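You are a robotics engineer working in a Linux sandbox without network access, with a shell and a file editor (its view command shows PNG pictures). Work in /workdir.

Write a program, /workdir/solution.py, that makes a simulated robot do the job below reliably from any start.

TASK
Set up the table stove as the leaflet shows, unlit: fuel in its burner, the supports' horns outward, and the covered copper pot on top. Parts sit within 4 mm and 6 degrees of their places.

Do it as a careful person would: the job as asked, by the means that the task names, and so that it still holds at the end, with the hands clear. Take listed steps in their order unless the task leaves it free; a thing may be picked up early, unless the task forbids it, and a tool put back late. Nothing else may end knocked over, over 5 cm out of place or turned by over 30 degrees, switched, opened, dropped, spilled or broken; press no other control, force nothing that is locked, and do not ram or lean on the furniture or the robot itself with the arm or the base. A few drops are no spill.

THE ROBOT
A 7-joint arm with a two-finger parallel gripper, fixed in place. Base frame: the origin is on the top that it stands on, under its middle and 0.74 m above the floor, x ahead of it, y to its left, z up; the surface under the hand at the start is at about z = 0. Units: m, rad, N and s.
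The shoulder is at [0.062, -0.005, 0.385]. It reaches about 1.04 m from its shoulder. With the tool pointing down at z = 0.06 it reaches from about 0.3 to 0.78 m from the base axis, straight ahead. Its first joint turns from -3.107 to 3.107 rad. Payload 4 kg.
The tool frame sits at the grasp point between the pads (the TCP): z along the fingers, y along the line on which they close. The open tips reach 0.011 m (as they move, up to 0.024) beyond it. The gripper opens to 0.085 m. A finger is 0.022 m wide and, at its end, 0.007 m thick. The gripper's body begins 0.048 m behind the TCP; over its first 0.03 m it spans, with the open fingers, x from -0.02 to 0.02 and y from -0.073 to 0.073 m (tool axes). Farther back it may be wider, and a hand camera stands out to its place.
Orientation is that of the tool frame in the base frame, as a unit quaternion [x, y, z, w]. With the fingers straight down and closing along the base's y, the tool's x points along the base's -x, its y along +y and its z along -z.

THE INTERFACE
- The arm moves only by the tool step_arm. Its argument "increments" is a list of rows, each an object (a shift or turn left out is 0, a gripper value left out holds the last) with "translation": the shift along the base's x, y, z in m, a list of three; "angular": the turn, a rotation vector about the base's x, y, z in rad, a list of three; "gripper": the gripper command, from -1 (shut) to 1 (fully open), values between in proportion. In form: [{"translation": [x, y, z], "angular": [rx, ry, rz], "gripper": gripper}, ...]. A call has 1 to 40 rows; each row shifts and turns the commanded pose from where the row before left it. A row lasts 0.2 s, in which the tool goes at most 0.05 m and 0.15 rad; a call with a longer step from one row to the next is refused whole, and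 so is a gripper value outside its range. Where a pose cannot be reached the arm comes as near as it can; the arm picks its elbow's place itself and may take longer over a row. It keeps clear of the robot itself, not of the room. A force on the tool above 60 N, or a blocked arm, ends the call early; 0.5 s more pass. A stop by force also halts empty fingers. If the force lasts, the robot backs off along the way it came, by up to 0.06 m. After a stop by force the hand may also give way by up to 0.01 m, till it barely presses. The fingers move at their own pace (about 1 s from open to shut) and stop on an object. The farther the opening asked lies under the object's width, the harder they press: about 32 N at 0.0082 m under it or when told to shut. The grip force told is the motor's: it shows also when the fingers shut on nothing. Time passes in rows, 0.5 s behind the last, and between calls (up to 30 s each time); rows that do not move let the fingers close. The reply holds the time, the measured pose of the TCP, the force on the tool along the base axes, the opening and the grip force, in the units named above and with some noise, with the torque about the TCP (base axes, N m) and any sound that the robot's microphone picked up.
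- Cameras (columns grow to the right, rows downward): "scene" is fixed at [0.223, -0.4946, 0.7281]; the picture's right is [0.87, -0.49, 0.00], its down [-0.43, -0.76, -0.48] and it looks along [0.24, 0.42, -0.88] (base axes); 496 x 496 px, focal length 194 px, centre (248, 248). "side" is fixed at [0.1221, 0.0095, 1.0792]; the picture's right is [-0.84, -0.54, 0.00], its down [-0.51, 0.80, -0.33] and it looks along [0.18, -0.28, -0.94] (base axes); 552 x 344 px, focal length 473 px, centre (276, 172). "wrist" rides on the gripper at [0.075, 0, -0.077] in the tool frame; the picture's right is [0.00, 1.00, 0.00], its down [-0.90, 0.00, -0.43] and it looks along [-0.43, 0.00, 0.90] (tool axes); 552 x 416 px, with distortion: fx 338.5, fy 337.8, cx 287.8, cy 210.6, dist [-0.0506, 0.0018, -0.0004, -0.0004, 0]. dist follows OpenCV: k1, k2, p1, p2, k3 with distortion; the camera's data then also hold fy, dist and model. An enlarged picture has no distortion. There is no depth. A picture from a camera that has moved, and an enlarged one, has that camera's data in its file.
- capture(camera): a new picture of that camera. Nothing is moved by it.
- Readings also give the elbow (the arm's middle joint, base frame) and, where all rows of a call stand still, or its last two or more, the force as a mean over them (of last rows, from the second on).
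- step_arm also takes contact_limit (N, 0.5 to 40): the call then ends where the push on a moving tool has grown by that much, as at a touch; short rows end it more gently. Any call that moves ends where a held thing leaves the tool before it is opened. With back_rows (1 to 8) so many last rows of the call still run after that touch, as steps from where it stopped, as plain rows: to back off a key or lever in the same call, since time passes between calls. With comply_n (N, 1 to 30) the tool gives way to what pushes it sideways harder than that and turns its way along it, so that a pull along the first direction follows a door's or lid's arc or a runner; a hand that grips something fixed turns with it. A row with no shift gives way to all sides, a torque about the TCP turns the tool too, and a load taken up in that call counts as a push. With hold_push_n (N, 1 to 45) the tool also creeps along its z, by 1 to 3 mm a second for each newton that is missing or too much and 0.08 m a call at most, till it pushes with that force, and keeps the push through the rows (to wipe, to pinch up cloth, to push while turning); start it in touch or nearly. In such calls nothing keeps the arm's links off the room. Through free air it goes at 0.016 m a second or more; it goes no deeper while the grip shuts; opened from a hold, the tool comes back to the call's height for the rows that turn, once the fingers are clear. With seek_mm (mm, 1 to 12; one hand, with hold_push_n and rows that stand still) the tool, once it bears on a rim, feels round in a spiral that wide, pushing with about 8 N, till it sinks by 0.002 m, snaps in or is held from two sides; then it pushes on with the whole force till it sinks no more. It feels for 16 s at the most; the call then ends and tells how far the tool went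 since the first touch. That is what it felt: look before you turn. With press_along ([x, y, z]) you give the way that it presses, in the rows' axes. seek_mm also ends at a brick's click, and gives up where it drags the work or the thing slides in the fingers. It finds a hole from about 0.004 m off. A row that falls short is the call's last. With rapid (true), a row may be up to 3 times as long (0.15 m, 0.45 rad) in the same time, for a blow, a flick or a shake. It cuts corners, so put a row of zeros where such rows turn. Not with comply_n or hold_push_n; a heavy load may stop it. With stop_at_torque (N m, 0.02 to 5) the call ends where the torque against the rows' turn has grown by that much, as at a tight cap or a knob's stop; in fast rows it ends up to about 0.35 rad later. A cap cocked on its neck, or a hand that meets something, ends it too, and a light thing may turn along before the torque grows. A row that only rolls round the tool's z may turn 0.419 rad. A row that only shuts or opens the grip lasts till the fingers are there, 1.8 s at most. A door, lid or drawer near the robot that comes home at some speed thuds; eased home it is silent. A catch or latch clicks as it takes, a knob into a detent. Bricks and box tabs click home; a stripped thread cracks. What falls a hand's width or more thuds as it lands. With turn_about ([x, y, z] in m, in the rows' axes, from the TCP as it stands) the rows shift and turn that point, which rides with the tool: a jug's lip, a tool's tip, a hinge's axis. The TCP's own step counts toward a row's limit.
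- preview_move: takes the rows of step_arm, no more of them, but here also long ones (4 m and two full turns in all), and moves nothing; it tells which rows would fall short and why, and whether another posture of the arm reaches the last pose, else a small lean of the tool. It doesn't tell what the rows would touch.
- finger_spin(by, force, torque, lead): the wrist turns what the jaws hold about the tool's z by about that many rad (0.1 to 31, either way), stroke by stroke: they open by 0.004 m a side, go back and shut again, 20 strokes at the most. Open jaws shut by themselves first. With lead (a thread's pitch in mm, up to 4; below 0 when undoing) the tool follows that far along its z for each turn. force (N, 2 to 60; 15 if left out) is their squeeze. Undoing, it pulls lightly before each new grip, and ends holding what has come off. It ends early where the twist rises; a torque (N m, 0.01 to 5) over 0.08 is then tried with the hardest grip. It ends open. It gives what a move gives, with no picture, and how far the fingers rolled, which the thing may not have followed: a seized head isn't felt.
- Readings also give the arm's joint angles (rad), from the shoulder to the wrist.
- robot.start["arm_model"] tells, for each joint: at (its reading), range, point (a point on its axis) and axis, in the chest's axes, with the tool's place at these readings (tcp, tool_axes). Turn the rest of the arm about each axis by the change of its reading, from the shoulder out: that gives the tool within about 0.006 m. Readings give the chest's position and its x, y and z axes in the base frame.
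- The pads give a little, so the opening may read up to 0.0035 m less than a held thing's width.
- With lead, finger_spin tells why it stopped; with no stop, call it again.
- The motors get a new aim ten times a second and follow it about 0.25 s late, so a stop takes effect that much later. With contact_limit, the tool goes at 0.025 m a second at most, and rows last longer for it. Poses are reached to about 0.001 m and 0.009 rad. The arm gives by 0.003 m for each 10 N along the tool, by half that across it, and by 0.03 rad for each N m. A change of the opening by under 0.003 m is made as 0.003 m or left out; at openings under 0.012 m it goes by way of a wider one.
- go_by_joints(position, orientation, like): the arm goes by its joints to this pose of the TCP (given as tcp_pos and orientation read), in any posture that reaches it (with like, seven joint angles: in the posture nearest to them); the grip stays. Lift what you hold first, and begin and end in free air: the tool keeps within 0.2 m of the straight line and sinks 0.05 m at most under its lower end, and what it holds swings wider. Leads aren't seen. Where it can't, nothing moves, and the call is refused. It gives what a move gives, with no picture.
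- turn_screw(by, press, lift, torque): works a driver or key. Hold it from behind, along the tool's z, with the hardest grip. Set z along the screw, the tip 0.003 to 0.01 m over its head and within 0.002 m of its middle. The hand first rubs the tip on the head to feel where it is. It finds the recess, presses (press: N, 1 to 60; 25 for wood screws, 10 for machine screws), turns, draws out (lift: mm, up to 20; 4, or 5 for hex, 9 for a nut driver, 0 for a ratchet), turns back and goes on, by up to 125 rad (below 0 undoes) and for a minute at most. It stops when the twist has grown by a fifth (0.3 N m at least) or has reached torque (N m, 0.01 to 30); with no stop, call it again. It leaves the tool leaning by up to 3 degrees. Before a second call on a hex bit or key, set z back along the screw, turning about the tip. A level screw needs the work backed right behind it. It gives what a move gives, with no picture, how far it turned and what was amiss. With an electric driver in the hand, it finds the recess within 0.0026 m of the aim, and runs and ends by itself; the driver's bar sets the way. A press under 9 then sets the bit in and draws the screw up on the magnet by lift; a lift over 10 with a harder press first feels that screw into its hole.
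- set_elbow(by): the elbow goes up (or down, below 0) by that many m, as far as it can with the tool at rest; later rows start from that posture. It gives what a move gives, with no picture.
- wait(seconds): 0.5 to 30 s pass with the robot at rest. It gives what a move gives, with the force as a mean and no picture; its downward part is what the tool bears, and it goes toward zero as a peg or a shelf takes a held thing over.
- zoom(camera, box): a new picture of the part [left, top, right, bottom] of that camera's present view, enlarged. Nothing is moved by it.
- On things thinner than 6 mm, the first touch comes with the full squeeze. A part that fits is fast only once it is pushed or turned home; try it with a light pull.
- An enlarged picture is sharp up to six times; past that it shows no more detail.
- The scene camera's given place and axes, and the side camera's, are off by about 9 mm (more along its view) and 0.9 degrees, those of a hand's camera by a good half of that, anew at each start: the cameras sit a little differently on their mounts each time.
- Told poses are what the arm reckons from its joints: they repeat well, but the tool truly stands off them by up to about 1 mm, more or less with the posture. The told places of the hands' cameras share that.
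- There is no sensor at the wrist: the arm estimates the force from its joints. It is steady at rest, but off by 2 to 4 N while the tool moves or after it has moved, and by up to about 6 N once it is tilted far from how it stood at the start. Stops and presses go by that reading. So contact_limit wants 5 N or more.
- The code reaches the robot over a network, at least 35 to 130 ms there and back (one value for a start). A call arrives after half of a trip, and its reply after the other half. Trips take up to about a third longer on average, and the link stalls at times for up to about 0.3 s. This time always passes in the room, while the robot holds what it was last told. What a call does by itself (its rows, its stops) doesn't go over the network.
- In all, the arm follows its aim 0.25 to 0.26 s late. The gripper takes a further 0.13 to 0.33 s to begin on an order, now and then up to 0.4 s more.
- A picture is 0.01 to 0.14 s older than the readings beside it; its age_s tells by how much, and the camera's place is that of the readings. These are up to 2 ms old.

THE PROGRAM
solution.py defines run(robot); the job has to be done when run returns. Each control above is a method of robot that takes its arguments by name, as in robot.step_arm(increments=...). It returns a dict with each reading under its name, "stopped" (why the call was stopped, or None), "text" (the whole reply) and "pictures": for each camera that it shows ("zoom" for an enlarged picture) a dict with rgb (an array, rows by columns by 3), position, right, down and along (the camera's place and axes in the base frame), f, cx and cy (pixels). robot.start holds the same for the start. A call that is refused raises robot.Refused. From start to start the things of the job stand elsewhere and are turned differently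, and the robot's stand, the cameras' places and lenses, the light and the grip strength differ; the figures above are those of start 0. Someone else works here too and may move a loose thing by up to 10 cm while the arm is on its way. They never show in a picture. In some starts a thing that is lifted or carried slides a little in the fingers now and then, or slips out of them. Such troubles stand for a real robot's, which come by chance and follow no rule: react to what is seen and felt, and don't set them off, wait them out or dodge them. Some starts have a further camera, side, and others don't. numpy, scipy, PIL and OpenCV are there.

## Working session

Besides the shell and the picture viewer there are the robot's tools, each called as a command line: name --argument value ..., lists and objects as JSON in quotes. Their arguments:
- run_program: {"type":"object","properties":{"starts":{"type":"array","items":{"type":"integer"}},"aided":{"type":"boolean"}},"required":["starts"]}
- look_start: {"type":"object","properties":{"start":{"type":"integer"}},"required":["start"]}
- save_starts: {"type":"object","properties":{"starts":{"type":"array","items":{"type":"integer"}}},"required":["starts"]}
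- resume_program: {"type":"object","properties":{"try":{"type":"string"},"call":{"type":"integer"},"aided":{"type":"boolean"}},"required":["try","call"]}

Start 0 reads:
t: 0.0
tcp_pos: [0.5404, -0.0585, 0.3293]
orientation: [0.0, 1.0, 0.0, 0.0]
force: [0.0, 0.0, 0.0]
torque: [0.0, 0.0, 0.0]
width: 0.0852
gripper_force: 0.0
joint angles: [0.417, 0.583, 0.895, 1.508, -0.466, 1.274, -2.608]
elbow: [0.2789, 0.089, 0.7328]
chest position: [0.0001, 0.0, 0.3848]
chest axes: [[1.0, 0.0, 0.0], [0.0, 1.0, 0.0], [0.0, 0.0, 1.0]]
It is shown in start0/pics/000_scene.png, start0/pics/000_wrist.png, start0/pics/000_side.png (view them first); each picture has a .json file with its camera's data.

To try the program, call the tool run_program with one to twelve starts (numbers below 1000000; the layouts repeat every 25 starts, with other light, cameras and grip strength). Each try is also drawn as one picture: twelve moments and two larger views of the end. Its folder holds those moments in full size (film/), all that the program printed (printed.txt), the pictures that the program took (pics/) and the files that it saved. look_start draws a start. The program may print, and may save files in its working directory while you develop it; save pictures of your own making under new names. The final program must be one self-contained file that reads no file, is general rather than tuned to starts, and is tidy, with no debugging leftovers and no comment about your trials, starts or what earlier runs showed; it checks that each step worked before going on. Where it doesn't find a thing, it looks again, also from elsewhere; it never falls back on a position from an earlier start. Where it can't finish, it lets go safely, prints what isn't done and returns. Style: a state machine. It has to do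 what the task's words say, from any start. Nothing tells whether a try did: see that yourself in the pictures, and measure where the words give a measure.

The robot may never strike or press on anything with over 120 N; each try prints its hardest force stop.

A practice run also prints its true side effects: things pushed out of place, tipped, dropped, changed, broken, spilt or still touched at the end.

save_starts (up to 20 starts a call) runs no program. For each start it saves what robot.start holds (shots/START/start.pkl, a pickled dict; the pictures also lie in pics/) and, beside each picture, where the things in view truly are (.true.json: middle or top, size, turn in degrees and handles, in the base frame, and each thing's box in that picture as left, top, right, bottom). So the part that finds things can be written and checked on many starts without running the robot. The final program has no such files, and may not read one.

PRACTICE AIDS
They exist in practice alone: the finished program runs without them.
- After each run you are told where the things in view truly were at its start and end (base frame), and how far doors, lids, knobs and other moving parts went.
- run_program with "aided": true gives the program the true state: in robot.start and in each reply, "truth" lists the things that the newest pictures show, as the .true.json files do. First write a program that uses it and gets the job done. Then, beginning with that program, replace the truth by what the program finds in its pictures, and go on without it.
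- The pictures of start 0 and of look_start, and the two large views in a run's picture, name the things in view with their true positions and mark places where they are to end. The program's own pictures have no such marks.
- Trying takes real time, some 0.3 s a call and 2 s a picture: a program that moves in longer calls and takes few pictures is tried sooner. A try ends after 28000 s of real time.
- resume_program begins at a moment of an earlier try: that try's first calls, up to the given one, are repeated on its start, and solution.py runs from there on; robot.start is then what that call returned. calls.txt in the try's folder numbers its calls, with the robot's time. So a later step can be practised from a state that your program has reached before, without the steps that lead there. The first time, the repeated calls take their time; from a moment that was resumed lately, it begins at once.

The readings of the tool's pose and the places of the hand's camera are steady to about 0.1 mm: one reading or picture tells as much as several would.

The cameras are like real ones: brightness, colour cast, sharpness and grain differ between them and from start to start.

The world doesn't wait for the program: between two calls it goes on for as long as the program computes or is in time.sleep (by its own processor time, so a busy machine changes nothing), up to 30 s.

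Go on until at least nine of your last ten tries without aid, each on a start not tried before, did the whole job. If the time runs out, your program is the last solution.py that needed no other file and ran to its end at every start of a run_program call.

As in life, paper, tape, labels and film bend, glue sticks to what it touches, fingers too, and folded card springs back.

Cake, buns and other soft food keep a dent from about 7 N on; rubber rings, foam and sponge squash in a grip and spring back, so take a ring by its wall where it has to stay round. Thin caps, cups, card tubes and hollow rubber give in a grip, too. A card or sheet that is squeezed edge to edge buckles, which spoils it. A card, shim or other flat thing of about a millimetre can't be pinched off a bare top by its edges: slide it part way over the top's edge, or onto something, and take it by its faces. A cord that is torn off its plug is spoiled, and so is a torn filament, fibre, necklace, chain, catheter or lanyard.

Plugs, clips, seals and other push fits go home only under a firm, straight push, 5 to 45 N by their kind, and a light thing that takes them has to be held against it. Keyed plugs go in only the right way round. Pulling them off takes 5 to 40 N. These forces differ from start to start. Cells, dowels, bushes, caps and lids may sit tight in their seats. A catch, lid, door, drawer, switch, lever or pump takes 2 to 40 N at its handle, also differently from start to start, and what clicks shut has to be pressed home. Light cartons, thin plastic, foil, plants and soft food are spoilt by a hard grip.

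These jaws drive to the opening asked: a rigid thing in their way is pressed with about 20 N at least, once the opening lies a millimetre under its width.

```bash
cd /workdir; ls -laR . | head -50; for f in start0/pics/*.json; do echo $f; cat $f; echo; done
```

```text
.:
total 16
drwxr-xr-x  4 agent agent 4096 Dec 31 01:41 .
drwxr-xr-x 22 root  root  4096 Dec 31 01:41 ..
drwxr-xr-x  2 agent agent 4096 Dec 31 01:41 pics
drwxr-xr-x  3 agent agent 4096 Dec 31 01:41 start0

./pics:
total 8
drwxr-xr-x 2 agent agent 4096 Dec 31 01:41 .
drwxr-xr-x 4 agent agent 4096 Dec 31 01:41 ..

./start0:
total 12
drwxr-xr-x 3 agent agent 4096 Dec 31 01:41 .
drwxr-xr-x 4 agent agent 4096 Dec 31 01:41 ..
drwxr-xr-x 2 agent agent 4096 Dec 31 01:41 pics

./start0/pics:
total 940
drwxr-xr-x 2 agent agent   4096 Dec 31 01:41 .
drwxr-xr-x 3 agent agent   4096 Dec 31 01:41 ..
-rw-r--r-- 1 agent agent    197 Jan  1  1970 000_scene.json
-rw-r--r-- 1 agent agent 336161 Jan  1  1970 000_scene.png
-rw-r--r-- 1 agent agent    199 Jan  1  1970 000_side.json
-rw-r--r-- 1 agent agent 322579 Jan  1  1970 000_side.png
-rw-r--r-- 1 agent agent    278 Jan  1  1970 000_wrist.json
-rw-r--r-- 1 agent agent 276529 Jan  1  1970 000_wrist.png
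start0/pics/000_scene.json
{"position": [0.223, -0.4946, 0.7281], "right": [0.8691, -0.4946, 0.0], "down": [-0.4327, -0.7605, -0.4842], "along": [0.2395, 0.4208, -0.875], "f": 193.6, "cx": 248.0, "cy": 248.0, "age_s": 0.085}
start0/pics/000_side.json
{"position": [0.1221, 0.0095, 1.0792], "right": [-0.8444, -0.5356, 0.0], "down": [-0.5053, 0.7966, -0.3318], "along": [0.1777, -0.2802, -0.9433], "f": 472.6, "cx": 276.0, "cy": 172.0, "age_s": 0.095}
start0/pics/000_wrist.json
{"position": [0.4645, -0.0592, 0.4048], "right": [0.0012, 1.0, -0.0009], "down": [0.9022, -0.0007, 0.4314], "along": [0.4314, -0.0014, -0.9022], "f": 338.5, "cx": 287.8, "cy": 210.6, "fy": 337.8, "dist": [-0.0506, 0.0018, -0.0004, -0.0004, 0], "model": "radial", "age_s": 0.035}
```

View /workdir/start0/pics/000_scene.png

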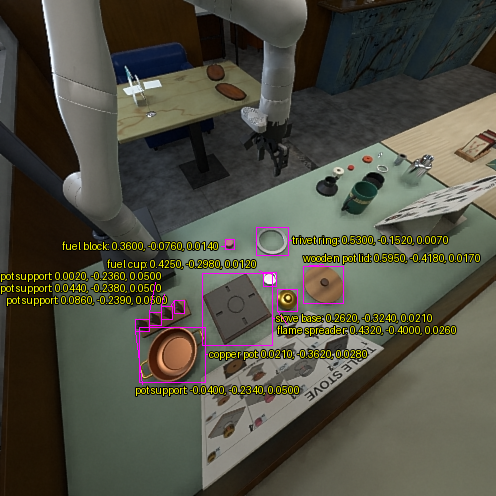

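View /workdir/start0/pics/000_wrist.png

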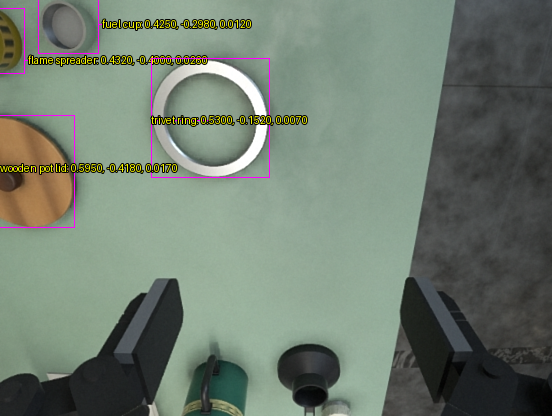

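View /workdir/start0/pics/000_side.png

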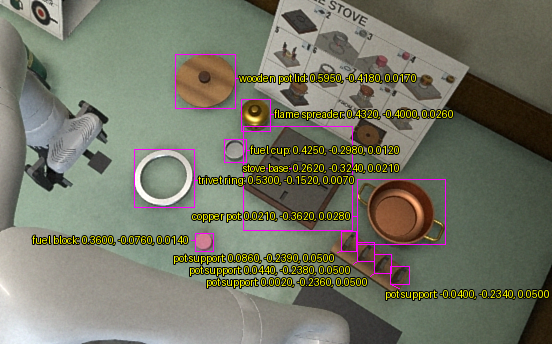

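save_starts --starts '[0,1,2,3,4,5,6,7,8,9,10,11]'

```text
shots/0: start.pkl, pics/000_scene.true.json, pics/000_wrist.true.json, pics/000_side.true.json
shots/1: start.pkl, pics/000_scene.true.json, pics/000_wrist.true.json, pics/000_side.true.json
shots/2: start.pkl, pics/000_scene.true.json, pics/000_wrist.true.json, pics/000_side.true.json
shots/3: start.pkl, pics/000_scene.true.json, pics/000_wrist.true.json, pics/000_side.true.json
shots/4: start.pkl, pics/000_scene.true.json, pics/000_wrist.true.json, pics/000_side.true.json
shots/5: start.pkl, pics/000_scene.true.json, pics/000_wrist.true.json, pics/000_side.true.json
shots/6: start.pkl, pics/000_scene.true.json, pics/000_wrist.true.json, pics/000_side.true.json
shots/7: start.pkl, pics/000_scene.true.json, pics/000_wrist.true.json, pics/000_side.true.json
shots/8: start.pkl, pics/000_scene.true.json, pics/000_wrist.true.json, pics/000_side.true.json
shots/9: start.pkl, pics/000_scene.true.json, pics/000_wrist.true.json, pics/000_side.true.json
shots/10: start.pkl, pics/000_scene.true.json, pics/000_wrist.true.json, pics/000_side.true.json
shots/11: start.pkl, pics/000_scene.true.json, pics/000_wrist.true.json, pics/000_side.true.json
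```

```bash
cd /workdir; ls -R shots | head -40; nproc; free -g; python3 -c "import cv2, scipy, numpy, sys; print(cv2.__version__, scipy.__version__, numpy.__version__, sys.version)"; pip list 2>/dev/null
```

```text
shots:
0
1
10
11
2
3
4
5
6
7
8
9

shots/0:
pics
start.pkl

shots/0/pics:
000_scene.json
000_scene.png
000_scene.true.json
000_side.json
000_side.png
000_side.true.json
000_wrist.json
000_wrist.png
000_wrist.true.json

shots/1:
pics
start.pkl

shots/1/pics:
000_scene.json
000_scene.png
000_scene.true.json
000_side.json
000_side.png
000_side.true.json
2
               total        used        free      shared  buff/cache   available
Mem:               3           0           3           0           0           3
Swap:              0           0           0
4.12.0 1.16.1 2.3.5 3.13.15 (main, Aug  5 2026, 12:25:43) [GCC 15.3.0]
```

```bash
cd /workdir; cat shots/0/pics/000_scene.true.json; echo; python3 -c "
import pickle
d=pickle.load(open('shots/0/start.pkl','rb'))
for k,v in d.items():
    if k=='pictures':
        for c,p in v.items(): print(c,{a:(b.shape if a=='rgb' else b) for a,b in p.items()})
    else: print(k,v)
"
```

```text
{"time_s": 0.0, "things": [{"name": "stove base", "centre": [0.262, -0.324, 0.021], "size": [0.19, 0.19, 0.041], "yaw": 180.0, "tilt": 0, "foot_top_z": [0.0, 0.041], "box": [202, 273, 272, 345]}, {"name": "fuel cup", "centre": [0.425, -0.298, 0.012], "size": [0.05, 0.05, 0.024], "yaw": -129.0, "tilt": 0, "foot_top_z": [0.0, 0.024], "box": [263, 272, 276, 286]}, {"name": "fuel block", "centre": [0.36, -0.076, 0.014], "size": [0.037, 0.037, 0.027], "yaw": 29.0, "tilt": 0, "foot_top_z": [0.0, 0.027], "box": [225, 239, 234, 249]}, {"name": "flame spreader", "centre": [0.432, -0.4, 0.026], "size": [0.07, 0.07, 0.052], "yaw": -178.0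, "tilt": 0, "foot_top_z": [0.0, 0.052], "box": [277, 289, 297, 311]}, {"name": "pot support", "centre": [0.086, -0.239, 0.05], "size": [0.032, 0.008, 0.088], "yaw": -92.0, "tilt": 0, "foot_top_z": [0.007, 0.094], "box": [174, 300, 184, 313]}, {"name": "pot support", "centre": [0.044, -0.238, 0.05], "size": [0.032, 0.008, 0.088], "yaw": -92.0, "tilt": 0, "foot_top_z": [0.007, 0.094], "box": [161, 306, 172, 319]}, {"name": "pot support", "centre": [0.002, -0.236, 0.05], "size": [0.032, 0.008, 0.088], "yaw": -92.0, "tilt": 0, "foot_top_z": [0.007, 0.094], "box": [149, 312, 161, 325]}, {"name": "pot support", "centre": [-0.04, -0.234, 0.05], "size": [0.032, 0.008, 0.088], "yaw": -92.0, "tilt": 0, "foot_top_z": [0.007, 0.094], "box": [135, 319, 149, 331]}, {"name": "trivet ring", "centre": [0.53, -0.152, 0.007], "size": [0.14, 0.14, 0.014], "yaw": 161.0, "tilt": 0, "foot_top_z": [0.0, 0.014], "box": [256, 227, 288, 255]}, {"name": "copper pot", "centre": [0.021, -0.362, 0.028], "size": [0.208, 0.148, 0.056], "yaw": -178.0, "tilt": 0, "foot_top_z": [0.0, 0.056], "box": [139, 327, 205, 382]}, {"name": "wooden pot lid", "centre": [0.595, -0.418, 0.017], "size": [0.152, 0.152, 0.034], "yaw": 5.0, "tilt": 0, "foot_top_z": [0.0, 0.034], "box": [303, 266, 343, 303]}]}
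stopped None
text t: 0.0
tcp_pos: [0.5404, -0.0585, 0.3293]
orientation: [0.0, 1.0, 0.0, 0.0]
force: [0.0, 0.0, 0.0]
torque: [0.0, 0.0, 0.0]
width: 0.0852
gripper_force: 0.0
joint angles: [0.417, 0.583, 0.895, 1.508, -0.466, 1.274, -2.608]
elbow: [0.2789, 0.089, 0.7328]
chest position: [0.0001, 0.0, 0.3848]
chest axes: [[1.0, 0.0, 0.0], [0.0, 1.0, 0.0], [0.0, 0.0, 1.0]]
t 0.0
tcp_pos [0.5404, -0.0585, 0.3293]
orientation [0.0, 1.0, 0.0, 0.0]
force [0.0, 0.0, 0.0]
torque [0.0, 0.0, 0.0]
width 0.0852
gripper_force 0.0
joint angles [0.417, 0.583, 0.895, 1.508, -0.466, 1.274, -2.608]
elbow [0.2789, 0.089, 0.7328]
chest position [0.0001, 0.0, 0.3848]
chest axes [[1.0, 0.0, 0.0], [0.0, 1.0, 0.0], [0.0, 0.0, 1.0]]
scene {'position': array([ 0.223 , -0.4946,  0.7281]), 'right': array([ 0.8691, -0.4946,  0.    ]), 'down': array([-0.4327, -0.7605, -0.4842]), 'along': array([ 0.2395,  0.4208, -0.875 ]), 'f': 193.6, 'cx': 248.0, 'cy': 248.0, 'age_s': 0.085, 'rgb': (496, 496, 3)}
wrist {'position': array([ 0.4645, -0.0592,  0.4048]), 'right': array([ 1.2e-03,  1.0e+00, -9.0e-04]), 'down': array([ 9.022e-01, -7.000e-04,  4.314e-01]), 'along': array([ 0.4314, -0.0014, -0.9022]), 'f': 338.5, 'cx': 287.8, 'cy': 210.6, 'fy': 337.8, 'dist': array([-0.0506,  0.0018, -0.0004, -0.0004,  0.    ]), 'model': 'radial', 'age_s': 0.035, 'rgb': (416, 552, 3)}
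side {'position': array([0.1221, 0.0095, 1.0792]), 'right': array([-0.8444, -0.5356,  0.    ]), 'down': array([-0.5053,  0.7966, -0.3318]), 'along': array([ 0.1777, -0.2802, -0.9433]), 'f': 472.6, 'cx': 276.0, 'cy': 172.0, 'age_s': 0.095, 'rgb': (344, 552, 3)}
arm_model {'at': [0.41748, 0.58346, 0.89483, 1.50779, -0.466, 1.27444, -2.60822], 'range': [[-3.05433, 3.05433], [-2.19911, 2.19911], [-3.05433, 3.05433], [0.03491, 2.53073], [-3.05433, 3.05433], [-2.04204, 2.04204], [-3.05433, 3.05433]], 'point': [[0.06, 0.0, -0.1283], [0.0622, -0.0049, 0.0], [0.1707, 0.0363, 0.1756], [0.2789, 0.0886, 0.3484], [0.4527, -0.0074, 0.2849], [0.5401, -0.0588, 0.254], [0.5402, -0.0587, 0.0866]], 'axis': [[0.0, 0.0, 1.0], [-0.4055, 0.9141, 0.0], [-0.5037, -0.2234, -0.8345], [0.3413, 0.8359, -0.4298], [-0.8237, 0.4863, 0.2916], [0.5084, 0.8611, 0.0001], [-0.0004, 0.0002, 1.0]], 'slides': [False, False, False, False, False, False, False], 'tcp': [0.5403, -0.0587, -0.0555], 'tool_axes': [[-1.0, 0.0, -0.0004], [0.0, 1.0, -0.0002], [0.0004, -0.0002, -1.0]]}
```

save_starts --starts '[12,13,14,15,16,17,18,19,20,21,22,23,24]'

```text
shots/12: start.pkl, pics/000_scene.true.json, pics/000_wrist.true.json, pics/000_side.true.json
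shots/13: start.pkl, pics/000_scene.true.json, pics/000_wrist.true.json, pics/000_side.true.json
shots/14: start.pkl, pics/000_scene.true.json, pics/000_wrist.true.json, pics/000_side.true.json
shots/15: start.pkl, pics/000_scene.true.json, pics/000_wrist.true.json, pics/000_side.true.json
shots/16: start.pkl, pics/000_scene.true.json, pics/000_wrist.true.json, pics/000_side.true.json
shots/17: start.pkl, pics/000_scene.true.json, pics/000_wrist.true.json, pics/000_side.true.json
shots/18: start.pkl, pics/000_scene.true.json, pics/000_wrist.true.json, pics/000_side.true.json
shots/19: start.pkl, pics/000_scene.true.json, pics/000_wrist.true.json, pics/000_side.true.json
shots/20: start.pkl, pics/000_scene.true.json, pics/000_wrist.true.json, pics/000_side.true.json
shots/21: start.pkl, pics/000_scene.true.json, pics/000_wrist.true.json, pics/000_side.true.json
shots/22: start.pkl, pics/000_scene.true.json, pics/000_wrist.true.json, pics/000_side.true.json
shots/23: start.pkl, pics/000_scene.true.json, pics/000_wrist.true.json, pics/000_side.true.json
shots/24: start.pkl, pics/000_scene.true.json, pics/000_wrist.true.json, pics/000_side.true.json
```

```bash
cd /workdir; mkdir -p v; python3 -c "
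import cv2, numpy as np
for g in range(0,25,9):
    ims=[]
    for s in range(g,min(g+9,25)):
        im=cv2.imread(f'shots/{s}/pics/000_scene.png'); cv2.putText(im,str(s),(5,20),0,0.7,(0,255,255),2); ims.append(im)
    print([i.shape for i in ims])
    ims=[cv2.resize(i,(496,496)) for i in ims]
    while len(ims)<9: ims.append(np.zeros_like(ims[0]))
    cv2.imwrite(f'v/m{g}.png',np.vstack([np.hstack(ims[i*3:i*3+3]) for i in range(3)]))
"
python3 -c "
import json,pickle
for s in range(25):
    d=pickle.load(open(f'/workdir/shots/{s}/start.pkl','rb'))
    print('---',s,d['tcp_pos'],d['orientation'],d['chest position'],list(d['pictures']), d['pictures']['scene']['position'], d['pictures']['scene']['f'])
    T={}
    for c in d['pictures']:
        for t in json.load(open(f'/workdir/shots/{s}/pics/000_{c}.true.json'))['things']:
            T[(t['name'],tuple(t['centre']))]=t
    for t in T.values(): print('   ',t['name'],t['centre'],t['size'],t['yaw'],t['foot_top_z'])
" > v/truth.txt; head -80 v/truth.txt
```

```text
[(496, 496, 3), (496, 496, 3), (496, 496, 3), (496, 496, 3), (496, 496, 3), (496, 496, 3), (496, 496, 3), (496, 496, 3), (496, 496, 3)]
[(496, 496, 3), (496, 496, 3), (496, 496, 3), (496, 496, 3), (496, 496, 3), (496, 496, 3), (496, 496, 3), (496, 496, 3), (496, 496, 3)]
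[(496, 496, 3), (496, 496, 3), (496, 496, 3), (496, 496, 3), (496, 496, 3), (496, 496, 3), (496, 496, 3)]
--- 0 [0.5404, -0.0585, 0.3293] [0.0, 1.0, 0.0, 0.0] [0.0001, 0.0, 0.3848] ['scene', 'wrist', 'side'] [ 0.223  -0.4946  0.7281] 193.6
    stove base [0.262, -0.324, 0.021] [0.19, 0.19, 0.041] 180.0 [0.0, 0.041]
    fuel cup [0.425, -0.298, 0.012] [0.05, 0.05, 0.024] -129.0 [0.0, 0.024]
    fuel block [0.36, -0.076, 0.014] [0.037, 0.037, 0.027] 29.0 [0.0, 0.027]
    flame spreader [0.432, -0.4, 0.026] [0.07, 0.07, 0.052] -178.0 [0.0, 0.052]
    pot support [0.086, -0.239, 0.05] [0.032, 0.008, 0.088] -92.0 [0.007, 0.094]
    pot support [0.044, -0.238, 0.05] [0.032, 0.008, 0.088] -92.0 [0.007, 0.094]
    pot support [0.002, -0.236, 0.05] [0.032, 0.008, 0.088] -92.0 [0.007, 0.094]
    pot support [-0.04, -0.234, 0.05] [0.032, 0.008, 0.088] -92.0 [0.007, 0.094]
    trivet ring [0.53, -0.152, 0.007] [0.14, 0.14, 0.014] 161.0 [0.0, 0.014]
    copper pot [0.021, -0.362, 0.028] [0.208, 0.148, 0.056] -178.0 [0.0, 0.056]
    wooden pot lid [0.595, -0.418, 0.017] [0.152, 0.152, 0.034] 5.0 [0.0, 0.034]
--- 1 [0.434, -0.3268, 0.3153] [0.0, 1.0, 0.0, 0.0] [-0.0, 0.0, 0.3849] ['scene', 'wrist', 'side'] [ 0.0568 -0.4969  0.5689] 198.6
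    stove base [0.36, -0.348, 0.021] [0.19, 0.19, 0.041] 0.0 [0.0, 0.041]
    fuel cup [0.205, -0.122, 0.012] [0.05, 0.05, 0.024] -94.0 [0.0, 0.024]
    fuel block [0.318, -0.094, 0.014] [0.037, 0.037, 0.027] 125.0 [0.0, 0.027]
    flame spreader [0.512, -0.417, 0.026] [0.07, 0.07, 0.052] -180.0 [0.0, 0.052]
    pot support [0.188, -0.225, 0.05] [0.032, 0.008, 0.088] -81.0 [0.007, 0.094]
    pot support [0.146, -0.231, 0.05] [0.032, 0.008, 0.088] -81.0 [0.007, 0.094]
    pot support [0.105, -0.237, 0.05] [0.032, 0.008, 0.088] -81.0 [0.007, 0.094]
    pot support [0.063, -0.244, 0.05] [0.032, 0.008, 0.088] -81.0 [0.007, 0.094]
    trivet ring [0.65, -0.216, 0.007] [0.14, 0.14, 0.014] 176.0 [0.0, 0.014]
    copper pot [0.145, -0.365, 0.028] [0.208, 0.148, 0.056] 180.0 [0.0, 0.056]
    wooden pot lid [0.726, -0.508, 0.017] [0.152, 0.152, 0.034] -146.0 [0.0, 0.034]
    leaflet [0.337, -0.567, 0.133] [0.42, 0.193, 0.265] 180.0 [0.0, 0.265]
    support holder [0.125, -0.233, 0.011] [0.17, 0.06, 0.022] -171.0 [0.0, 0.022]
--- 2 [0.2996, -0.3, 0.2976] [0.0, 1.0, 0.0, 0.0] [0.0, -0.0, 0.3847] ['scene', 'wrist', 'side'] [0.0562 0.4926 0.571 ] 230.2
    stove base [0.494, -0.082, 0.021] [0.19, 0.19, 0.041] -35.0 [0.0, 0.041]
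    fuel cup [0.389, -0.247, 0.012] [0.05, 0.05, 0.024] -166.0 [0.0, 0.024]
    fuel block [0.254, -0.243, 0.014] [0.037, 0.037, 0.027] -93.0 [0.0, 0.027]
    flame spreader [0.446, 0.184, 0.026] [0.07, 0.07, 0.052] -9.0 [0.0, 0.052]
    pot support [0.535, -0.304, 0.05] [0.032, 0.008, 0.088] 59.0 [0.007, 0.094]
    pot support [0.571, -0.326, 0.05] [0.032, 0.008, 0.088] 59.0 [0.007, 0.094]
    pot support [0.607, -0.348, 0.05] [0.032, 0.008, 0.088] 59.0 [0.007, 0.094]
    pot support [0.643, -0.37, 0.05] [0.032, 0.008, 0.088] 59.0 [0.007, 0.094]
    trivet ring [0.296, 0.027, 0.007] [0.14, 0.14, 0.014] -39.0 [0.0, 0.014]
    copper pot [0.717, -0.244, 0.028] [0.208, 0.148, 0.056] -38.0 [0.0, 0.056]
    wooden pot lid [0.221, 0.237, 0.017] [0.152, 0.152, 0.034] 21.0 [0.0, 0.034]
    support holder [0.589, -0.338, 0.011] [0.17, 0.06, 0.022] -31.0 [0.0, 0.022]
--- 3 [0.062, -0.4867, 0.3311] [0.002, 1.0, 0.0, -0.001] [-0.0, -0.0, 0.3849] ['scene', 'wrist', 'side'] [0.3998 0.6389 0.5729] 249.9
    stove base [0.316, -0.442, 0.021] [0.19, 0.19, 0.041] -77.0 [0.0, 0.041]
    fuel cup [0.133, -0.423, 0.012] [0.05, 0.05, 0.024] -123.0 [0.0, 0.024]
    fuel block [0.068, -0.328, 0.014] [0.037, 0.037, 0.027] 112.0 [0.0, 0.027]
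    flame spreader [0.393, -0.272, 0.026] [0.07, 0.07, 0.052] -102.0 [0.0, 0.052]
    pot support [0.076, -0.544, 0.05] [0.032, 0.008, 0.088] 31.0 [0.007, 0.094]
    pot support [0.098, -0.58, 0.05] [0.032, 0.008, 0.088] 31.0 [0.007, 0.094]
    pot support [0.119, -0.616, 0.05] [0.032, 0.008, 0.088] 31.0 [0.007, 0.094]
    pot support [0.141, -0.652, 0.05] [0.032, 0.008, 0.088] 31.0 [0.007, 0.094]
    trivet ring [0.256, -0.163, 0.007] [0.14, 0.14, 0.014] -87.0 [0.0, 0.014]
    copper pot [0.364, -0.732, 0.028] [0.208, 0.148, 0.056] 101.0 [0.0, 0.056]
    wooden pot lid [0.544, -0.07, 0.017] [0.152, 0.152, 0.034] -54.0 [0.0, 0.034]
    support holder [0.108, -0.598, 0.011] [0.17, 0.06, 0.022] -59.0 [0.0, 0.022]
--- 4 [0.1366, 0.4393, 0.3084] [0.0, 1.0, 0.0, 0.0] [0.0001, 0.0001, 0.3849] ['scene', 'wrist', 'side'] [ 0.3989 -0.6383  0.7343] 242.6
    stove base [0.375, 0.339, 0.021] [0.19, 0.19, 0.041] 13.0 [0.0, 0.041]
    fuel cup [0.22, 0.104, 0.012] [0.05, 0.05, 0.024] -173.0 [0.0, 0.024]
    fuel block [-0.012, 0.438, 0.014] [0.037, 0.037, 0.027] 159.0 [0.0, 0.027]
    flame spreader [0.374, 0.081, 0.026] [0.07, 0.07, 0.052] -60.0 [0.0, 0.052]
    pot support [0.652, 0.223, 0.05] [0.032, 0.008, 0.088] 89.0 [0.007, 0.094]
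    pot support [0.694, 0.222, 0.05] [0.032, 0.008, 0.088] 89.0 [0.007, 0.094]
    pot support [0.736, 0.222, 0.05] [0.032, 0.008, 0.088] 89.0 [0.007, 0.094]
    pot support [0.778, 0.221, 0.05] [0.032, 0.008, 0.088] 89.0 [0.007, 0.094]
    trivet ring [0.146, 0.267, 0.007] [0.14, 0.14, 0.014] 13.0 [0.0, 0.014]
    copper pot [0.691, 0.363, 0.028] [0.208, 0.148, 0.056] -9.0 [0.0, 0.056]
    wooden pot lid [0.159, 0.457, 0.017] [0.152, 0.152, 0.034] 92.0 [0.0, 0.034]
    leaflet [0.46, 0.574, 0.133] [0.42, 0.193, 0.265] 0.0 [0.0, 0.265]
--- 5 [0.4844, 0.172, 0.3529] [0.0, 1.0, -0.001, 0.001] [-0.0001, -0.0001, 0.3847] ['scene', 'wrist', 'side'] [ 0.2251 -0.4933  0.5697] 169.2
    stove base [0.342, -0.139, 0.021] [0.19, 0.19, 0.041] -89.0 [0.0, 0.041]
    fuel cup [0.183, 0.026, 0.012] [0.05, 0.05, 0.024] -26.0 [0.0, 0.024]
    fuel block [0.205, -0.207, 0.014] [0.037, 0.037, 0.027] -27.0 [0.0, 0.027]
    flame spreader [0.376, 0.021, 0.026] [0.07, 0.07, 0.052] 17.0 [0.0, 0.052]
    pot support [0.238, -0.309, 0.05] [0.032, 0.008, 0.088] -19.0 [0.007, 0.094]
    pot support [0.224, -0.349, 0.05] [0.032, 0.008, 0.088] -19.0 [0.007, 0.094]
    pot support [0.211, -0.389, 0.05] [0.032, 0.008, 0.088] -19.0 [0.007, 0.094]
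    pot support [0.197, -0.429, 0.05] [0.032, 0.008, 0.088] -19.0 [0.007, 0.094]
    trivet ring [0.239, 0.162, 0.007] [0.14, 0.14, 0.014] -85.0 [0.0, 0.014]
    copper pot [0.381, -0.41, 0.028] [0.208, 0.148, 0.056] -94.0 [0.0, 0.056]
    wooden pot lid [0.432, 0.278, 0.017] [0.152, 0.152, 0.034] 65.0 [0.0, 0.034]
    leaflet [0.574, -0.16, 0.133] [0.42, 0.193, 0.265] -90.0 [0.0, 0.265]
--- 6 [0.5419, -0.036, 0.31] [0.001, 1.0, 0.0, 0.0] [-0.0001, -0.0003, 0.3848] ['scene', 'wrist', 'side'] [ 0.223  -0.6423  0.7296] 188.3
    stove base [0.394, 0.075, 0.021] [0.19, 0.19, 0.041] -35.0 [0.0, 0.041]
```

View /workdir/v/m0.png

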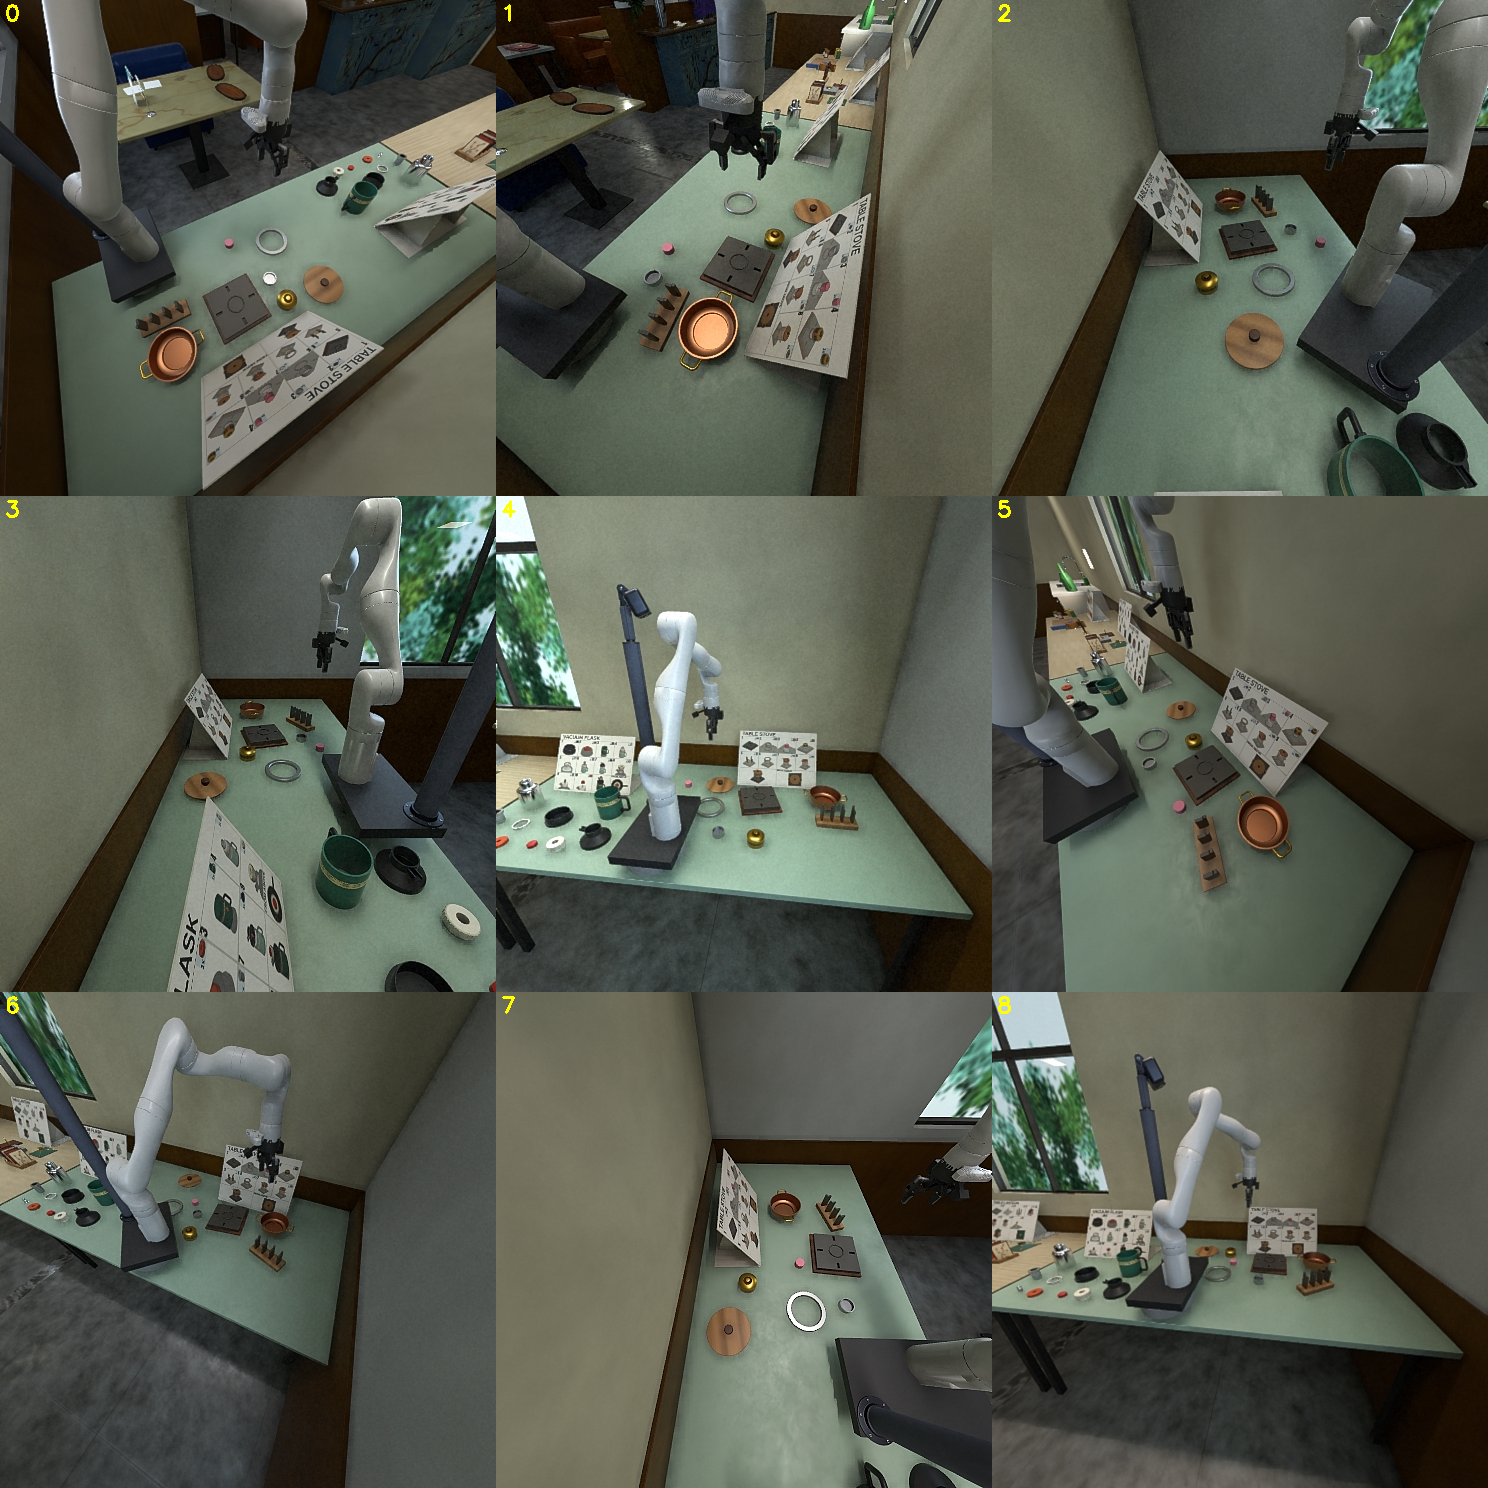

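View /workdir/v/m9.png

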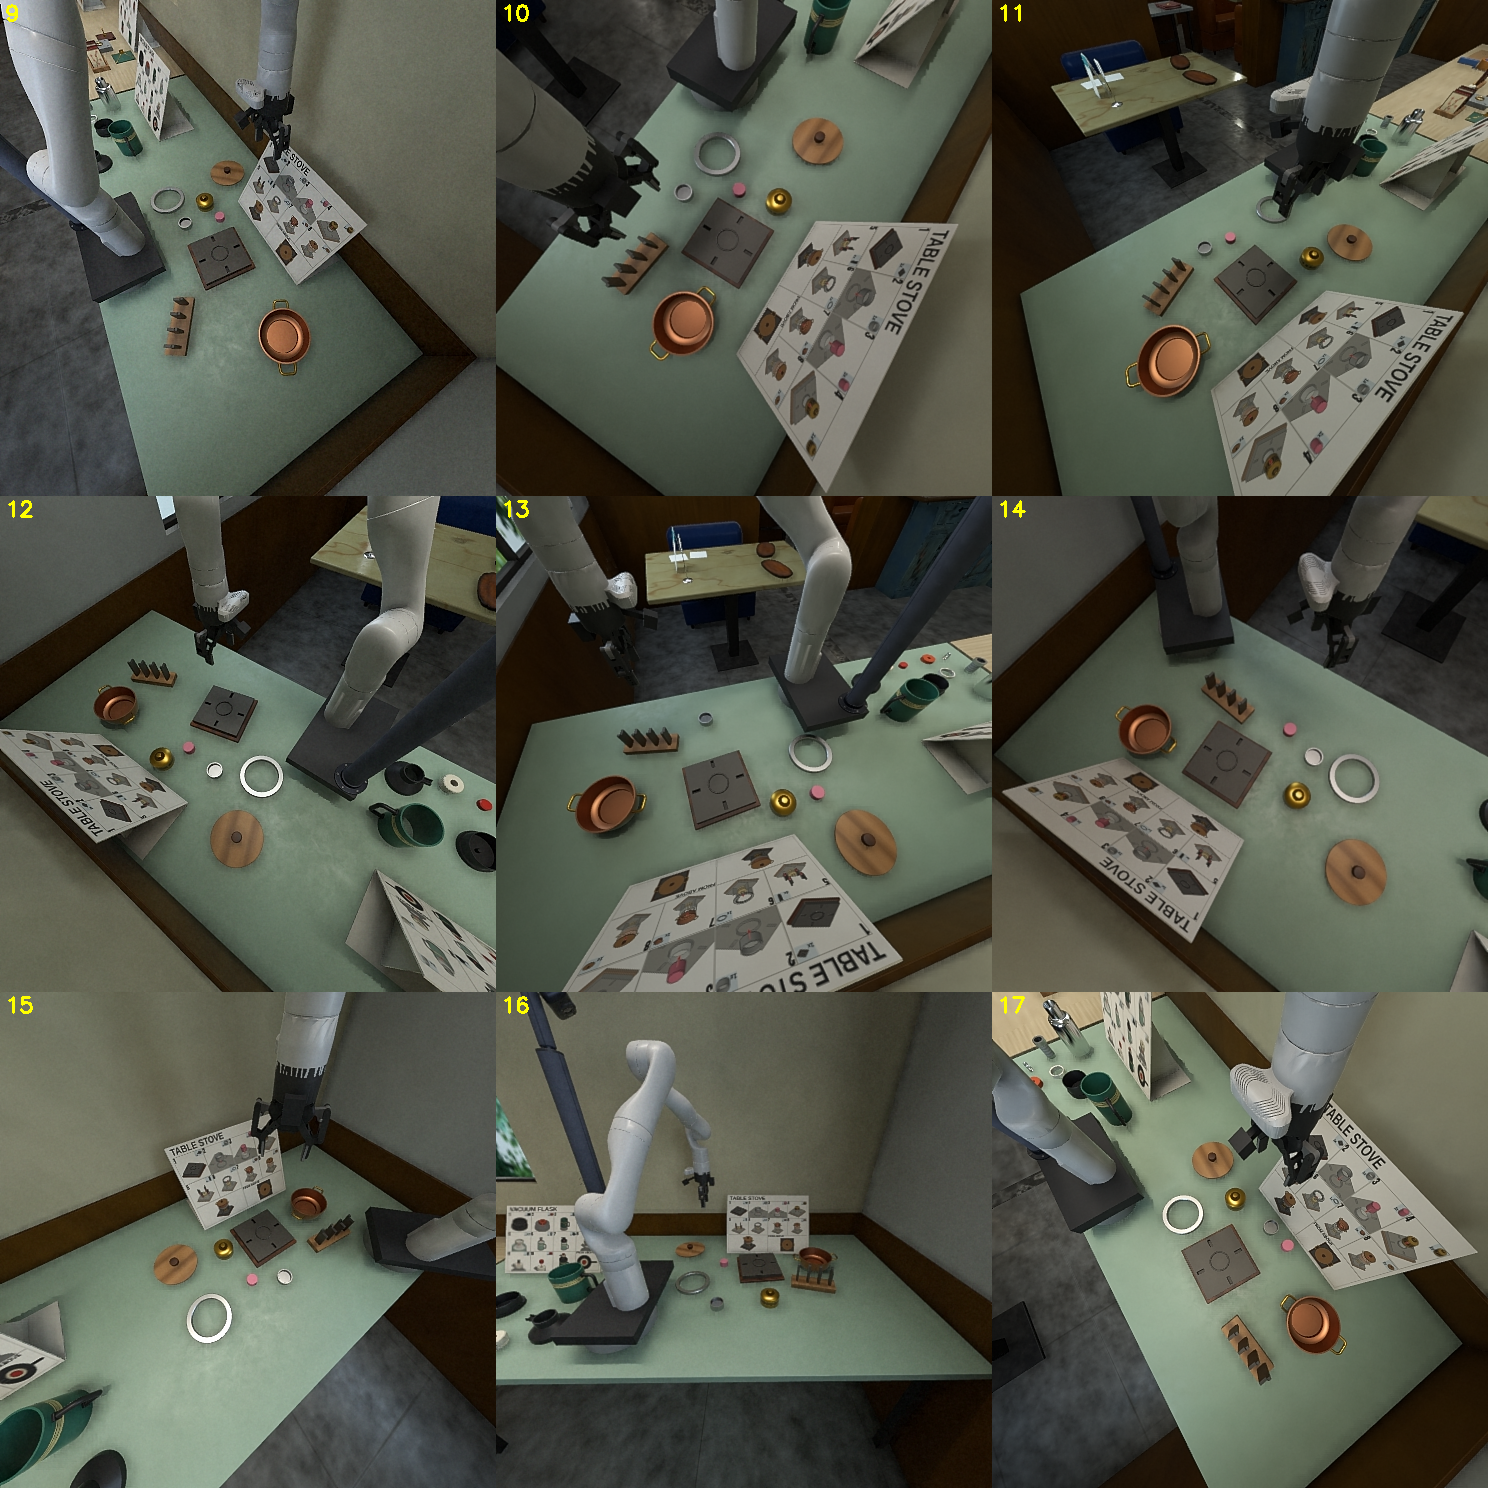

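View /workdir/v/m18.png

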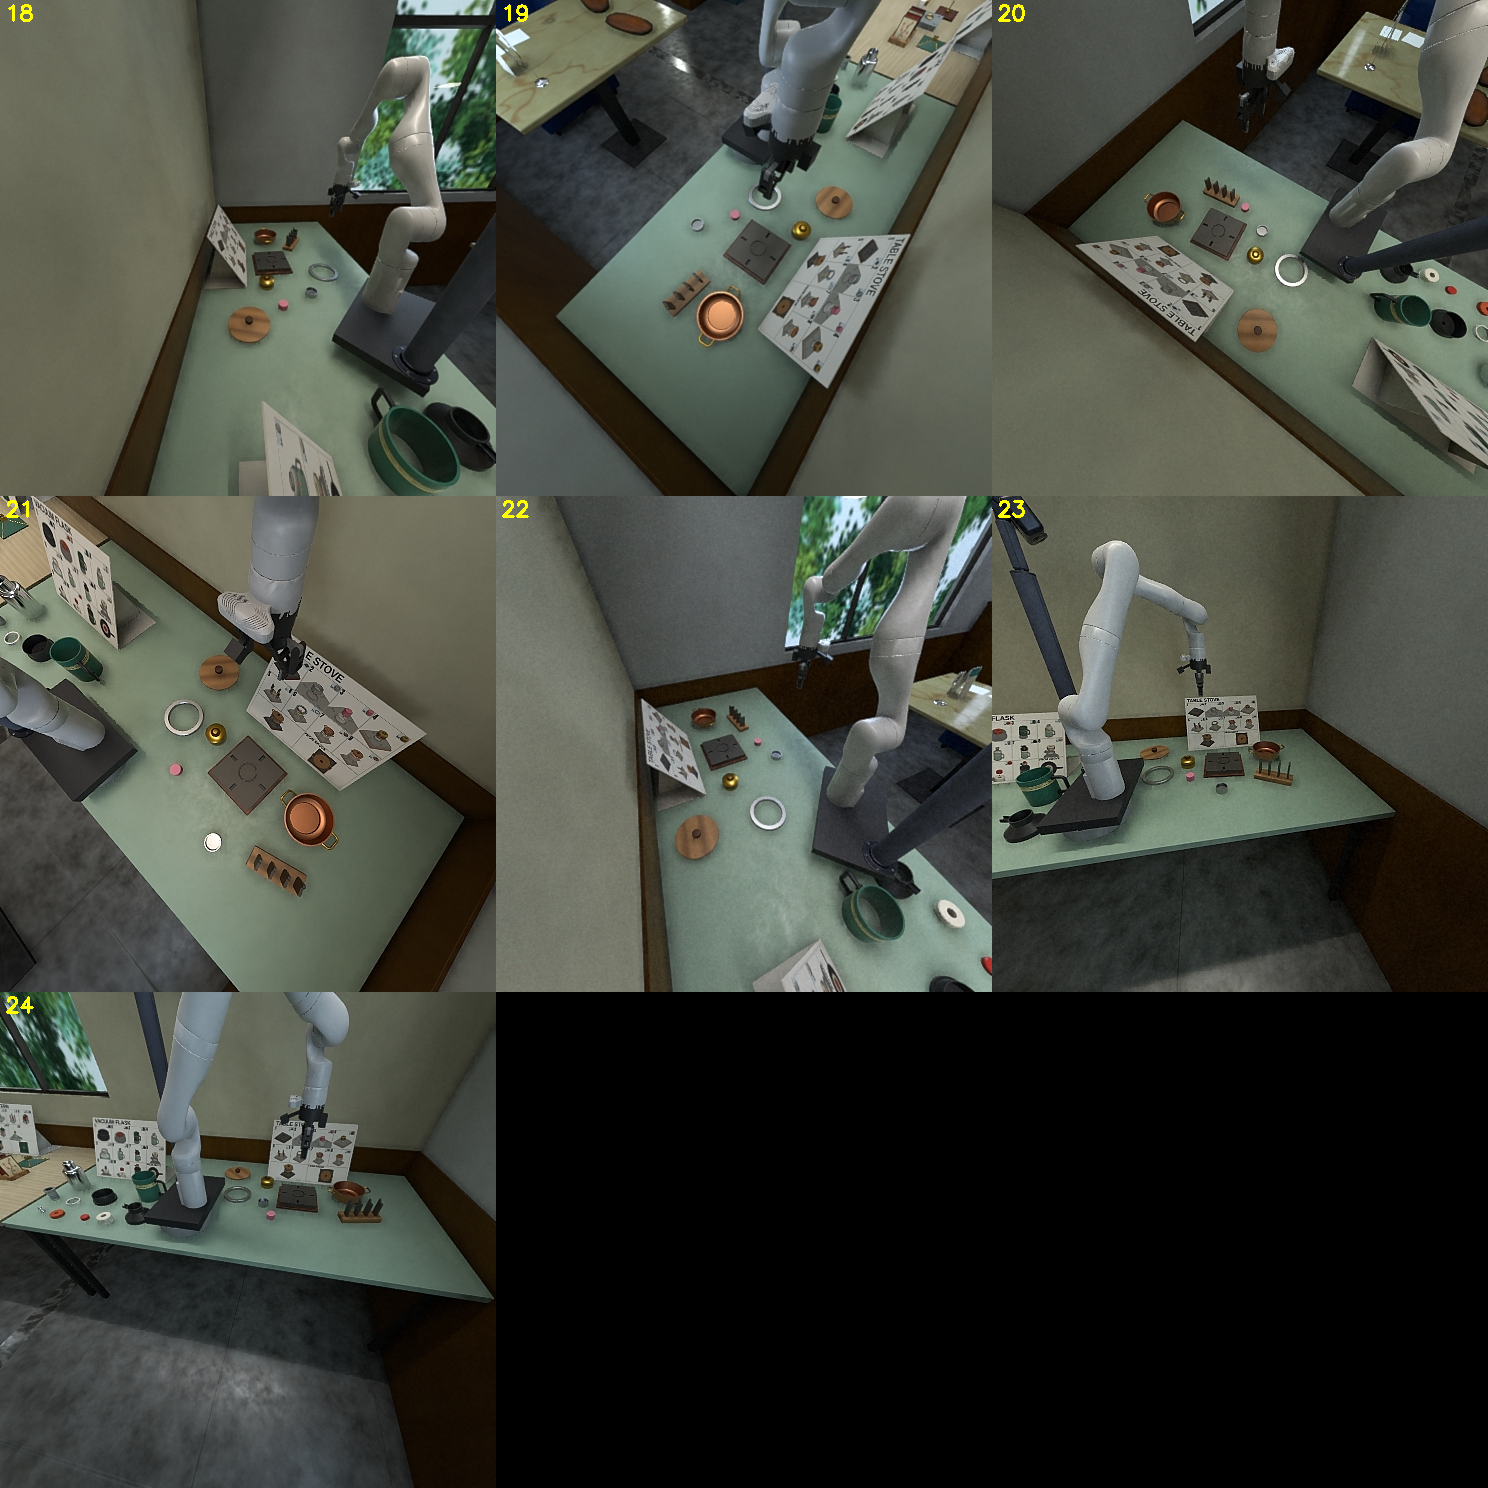

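```bash
cd /workdir; cat > solution.py <<'EOF'
import numpy as np, cv2, json
from scipy.spatial.transform import Rotation as Rot

def down(yaw, pitch=0):
    return Rot.from_euler('z', yaw, degrees=True) * Rot.from_euler('y', -pitch, degrees=True) * Rot.from_quat([0,1,0,0])

def run(robot):
    st = {'r': robot.start}
    def move(p, R):
        r = st['r']
        p0 = np.array(r['tcp_pos']); R0 = Rot.from_quat(r['orientation'])
        d = np.array(p)-p0; w = (R*R0.inv()).as_rotvec()
        n = int(max(np.linalg.norm(d)/0.04, np.linalg.norm(w)/0.14))+1
        st['r'] = robot.step_arm(increments=[{'translation': list(d/n), 'angular': list(w/n)}]*n)
        print(st['r']['text'], list(st['r'].get('pictures',{})))
    print([ (t['name'], t['centre'], t['yaw']) for t in robot.start['truth']] if isinstance(robot.start.get('truth'), list) else robot.start.get('truth'))
    move([0.27,-0.36,0.30], down(-90, 20))
    r = robot.capture(camera='wrist'); print(r['text'], r.keys())
    for box in ([0,0,276,208],[276,0,552,208],[0,208,276,416],[276,208,552,416],[138,40,414,248]):
        r = robot.zoom(camera='wrist', box=box); print(r['text']); print({k:(v.shape if k=='rgb' else v) for k,v in r['pictures']['zoom'].items()})
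    move([0.26,-0.36,0.16], down(-90, 0))
    r = robot.capture(camera='wrist')
    move([0.06,-0.30,0.20], down(-90, 0))
    r = robot.capture(camera='wrist')
    r = robot.zoom(camera='side', box=[250,0,450,170])
    r = robot.zoom(camera='side', box=[325,220,425,300])
    r = robot.zoom(camera='scene', box=[120,285,205,345])
EOF
```

```text
(no output)
```

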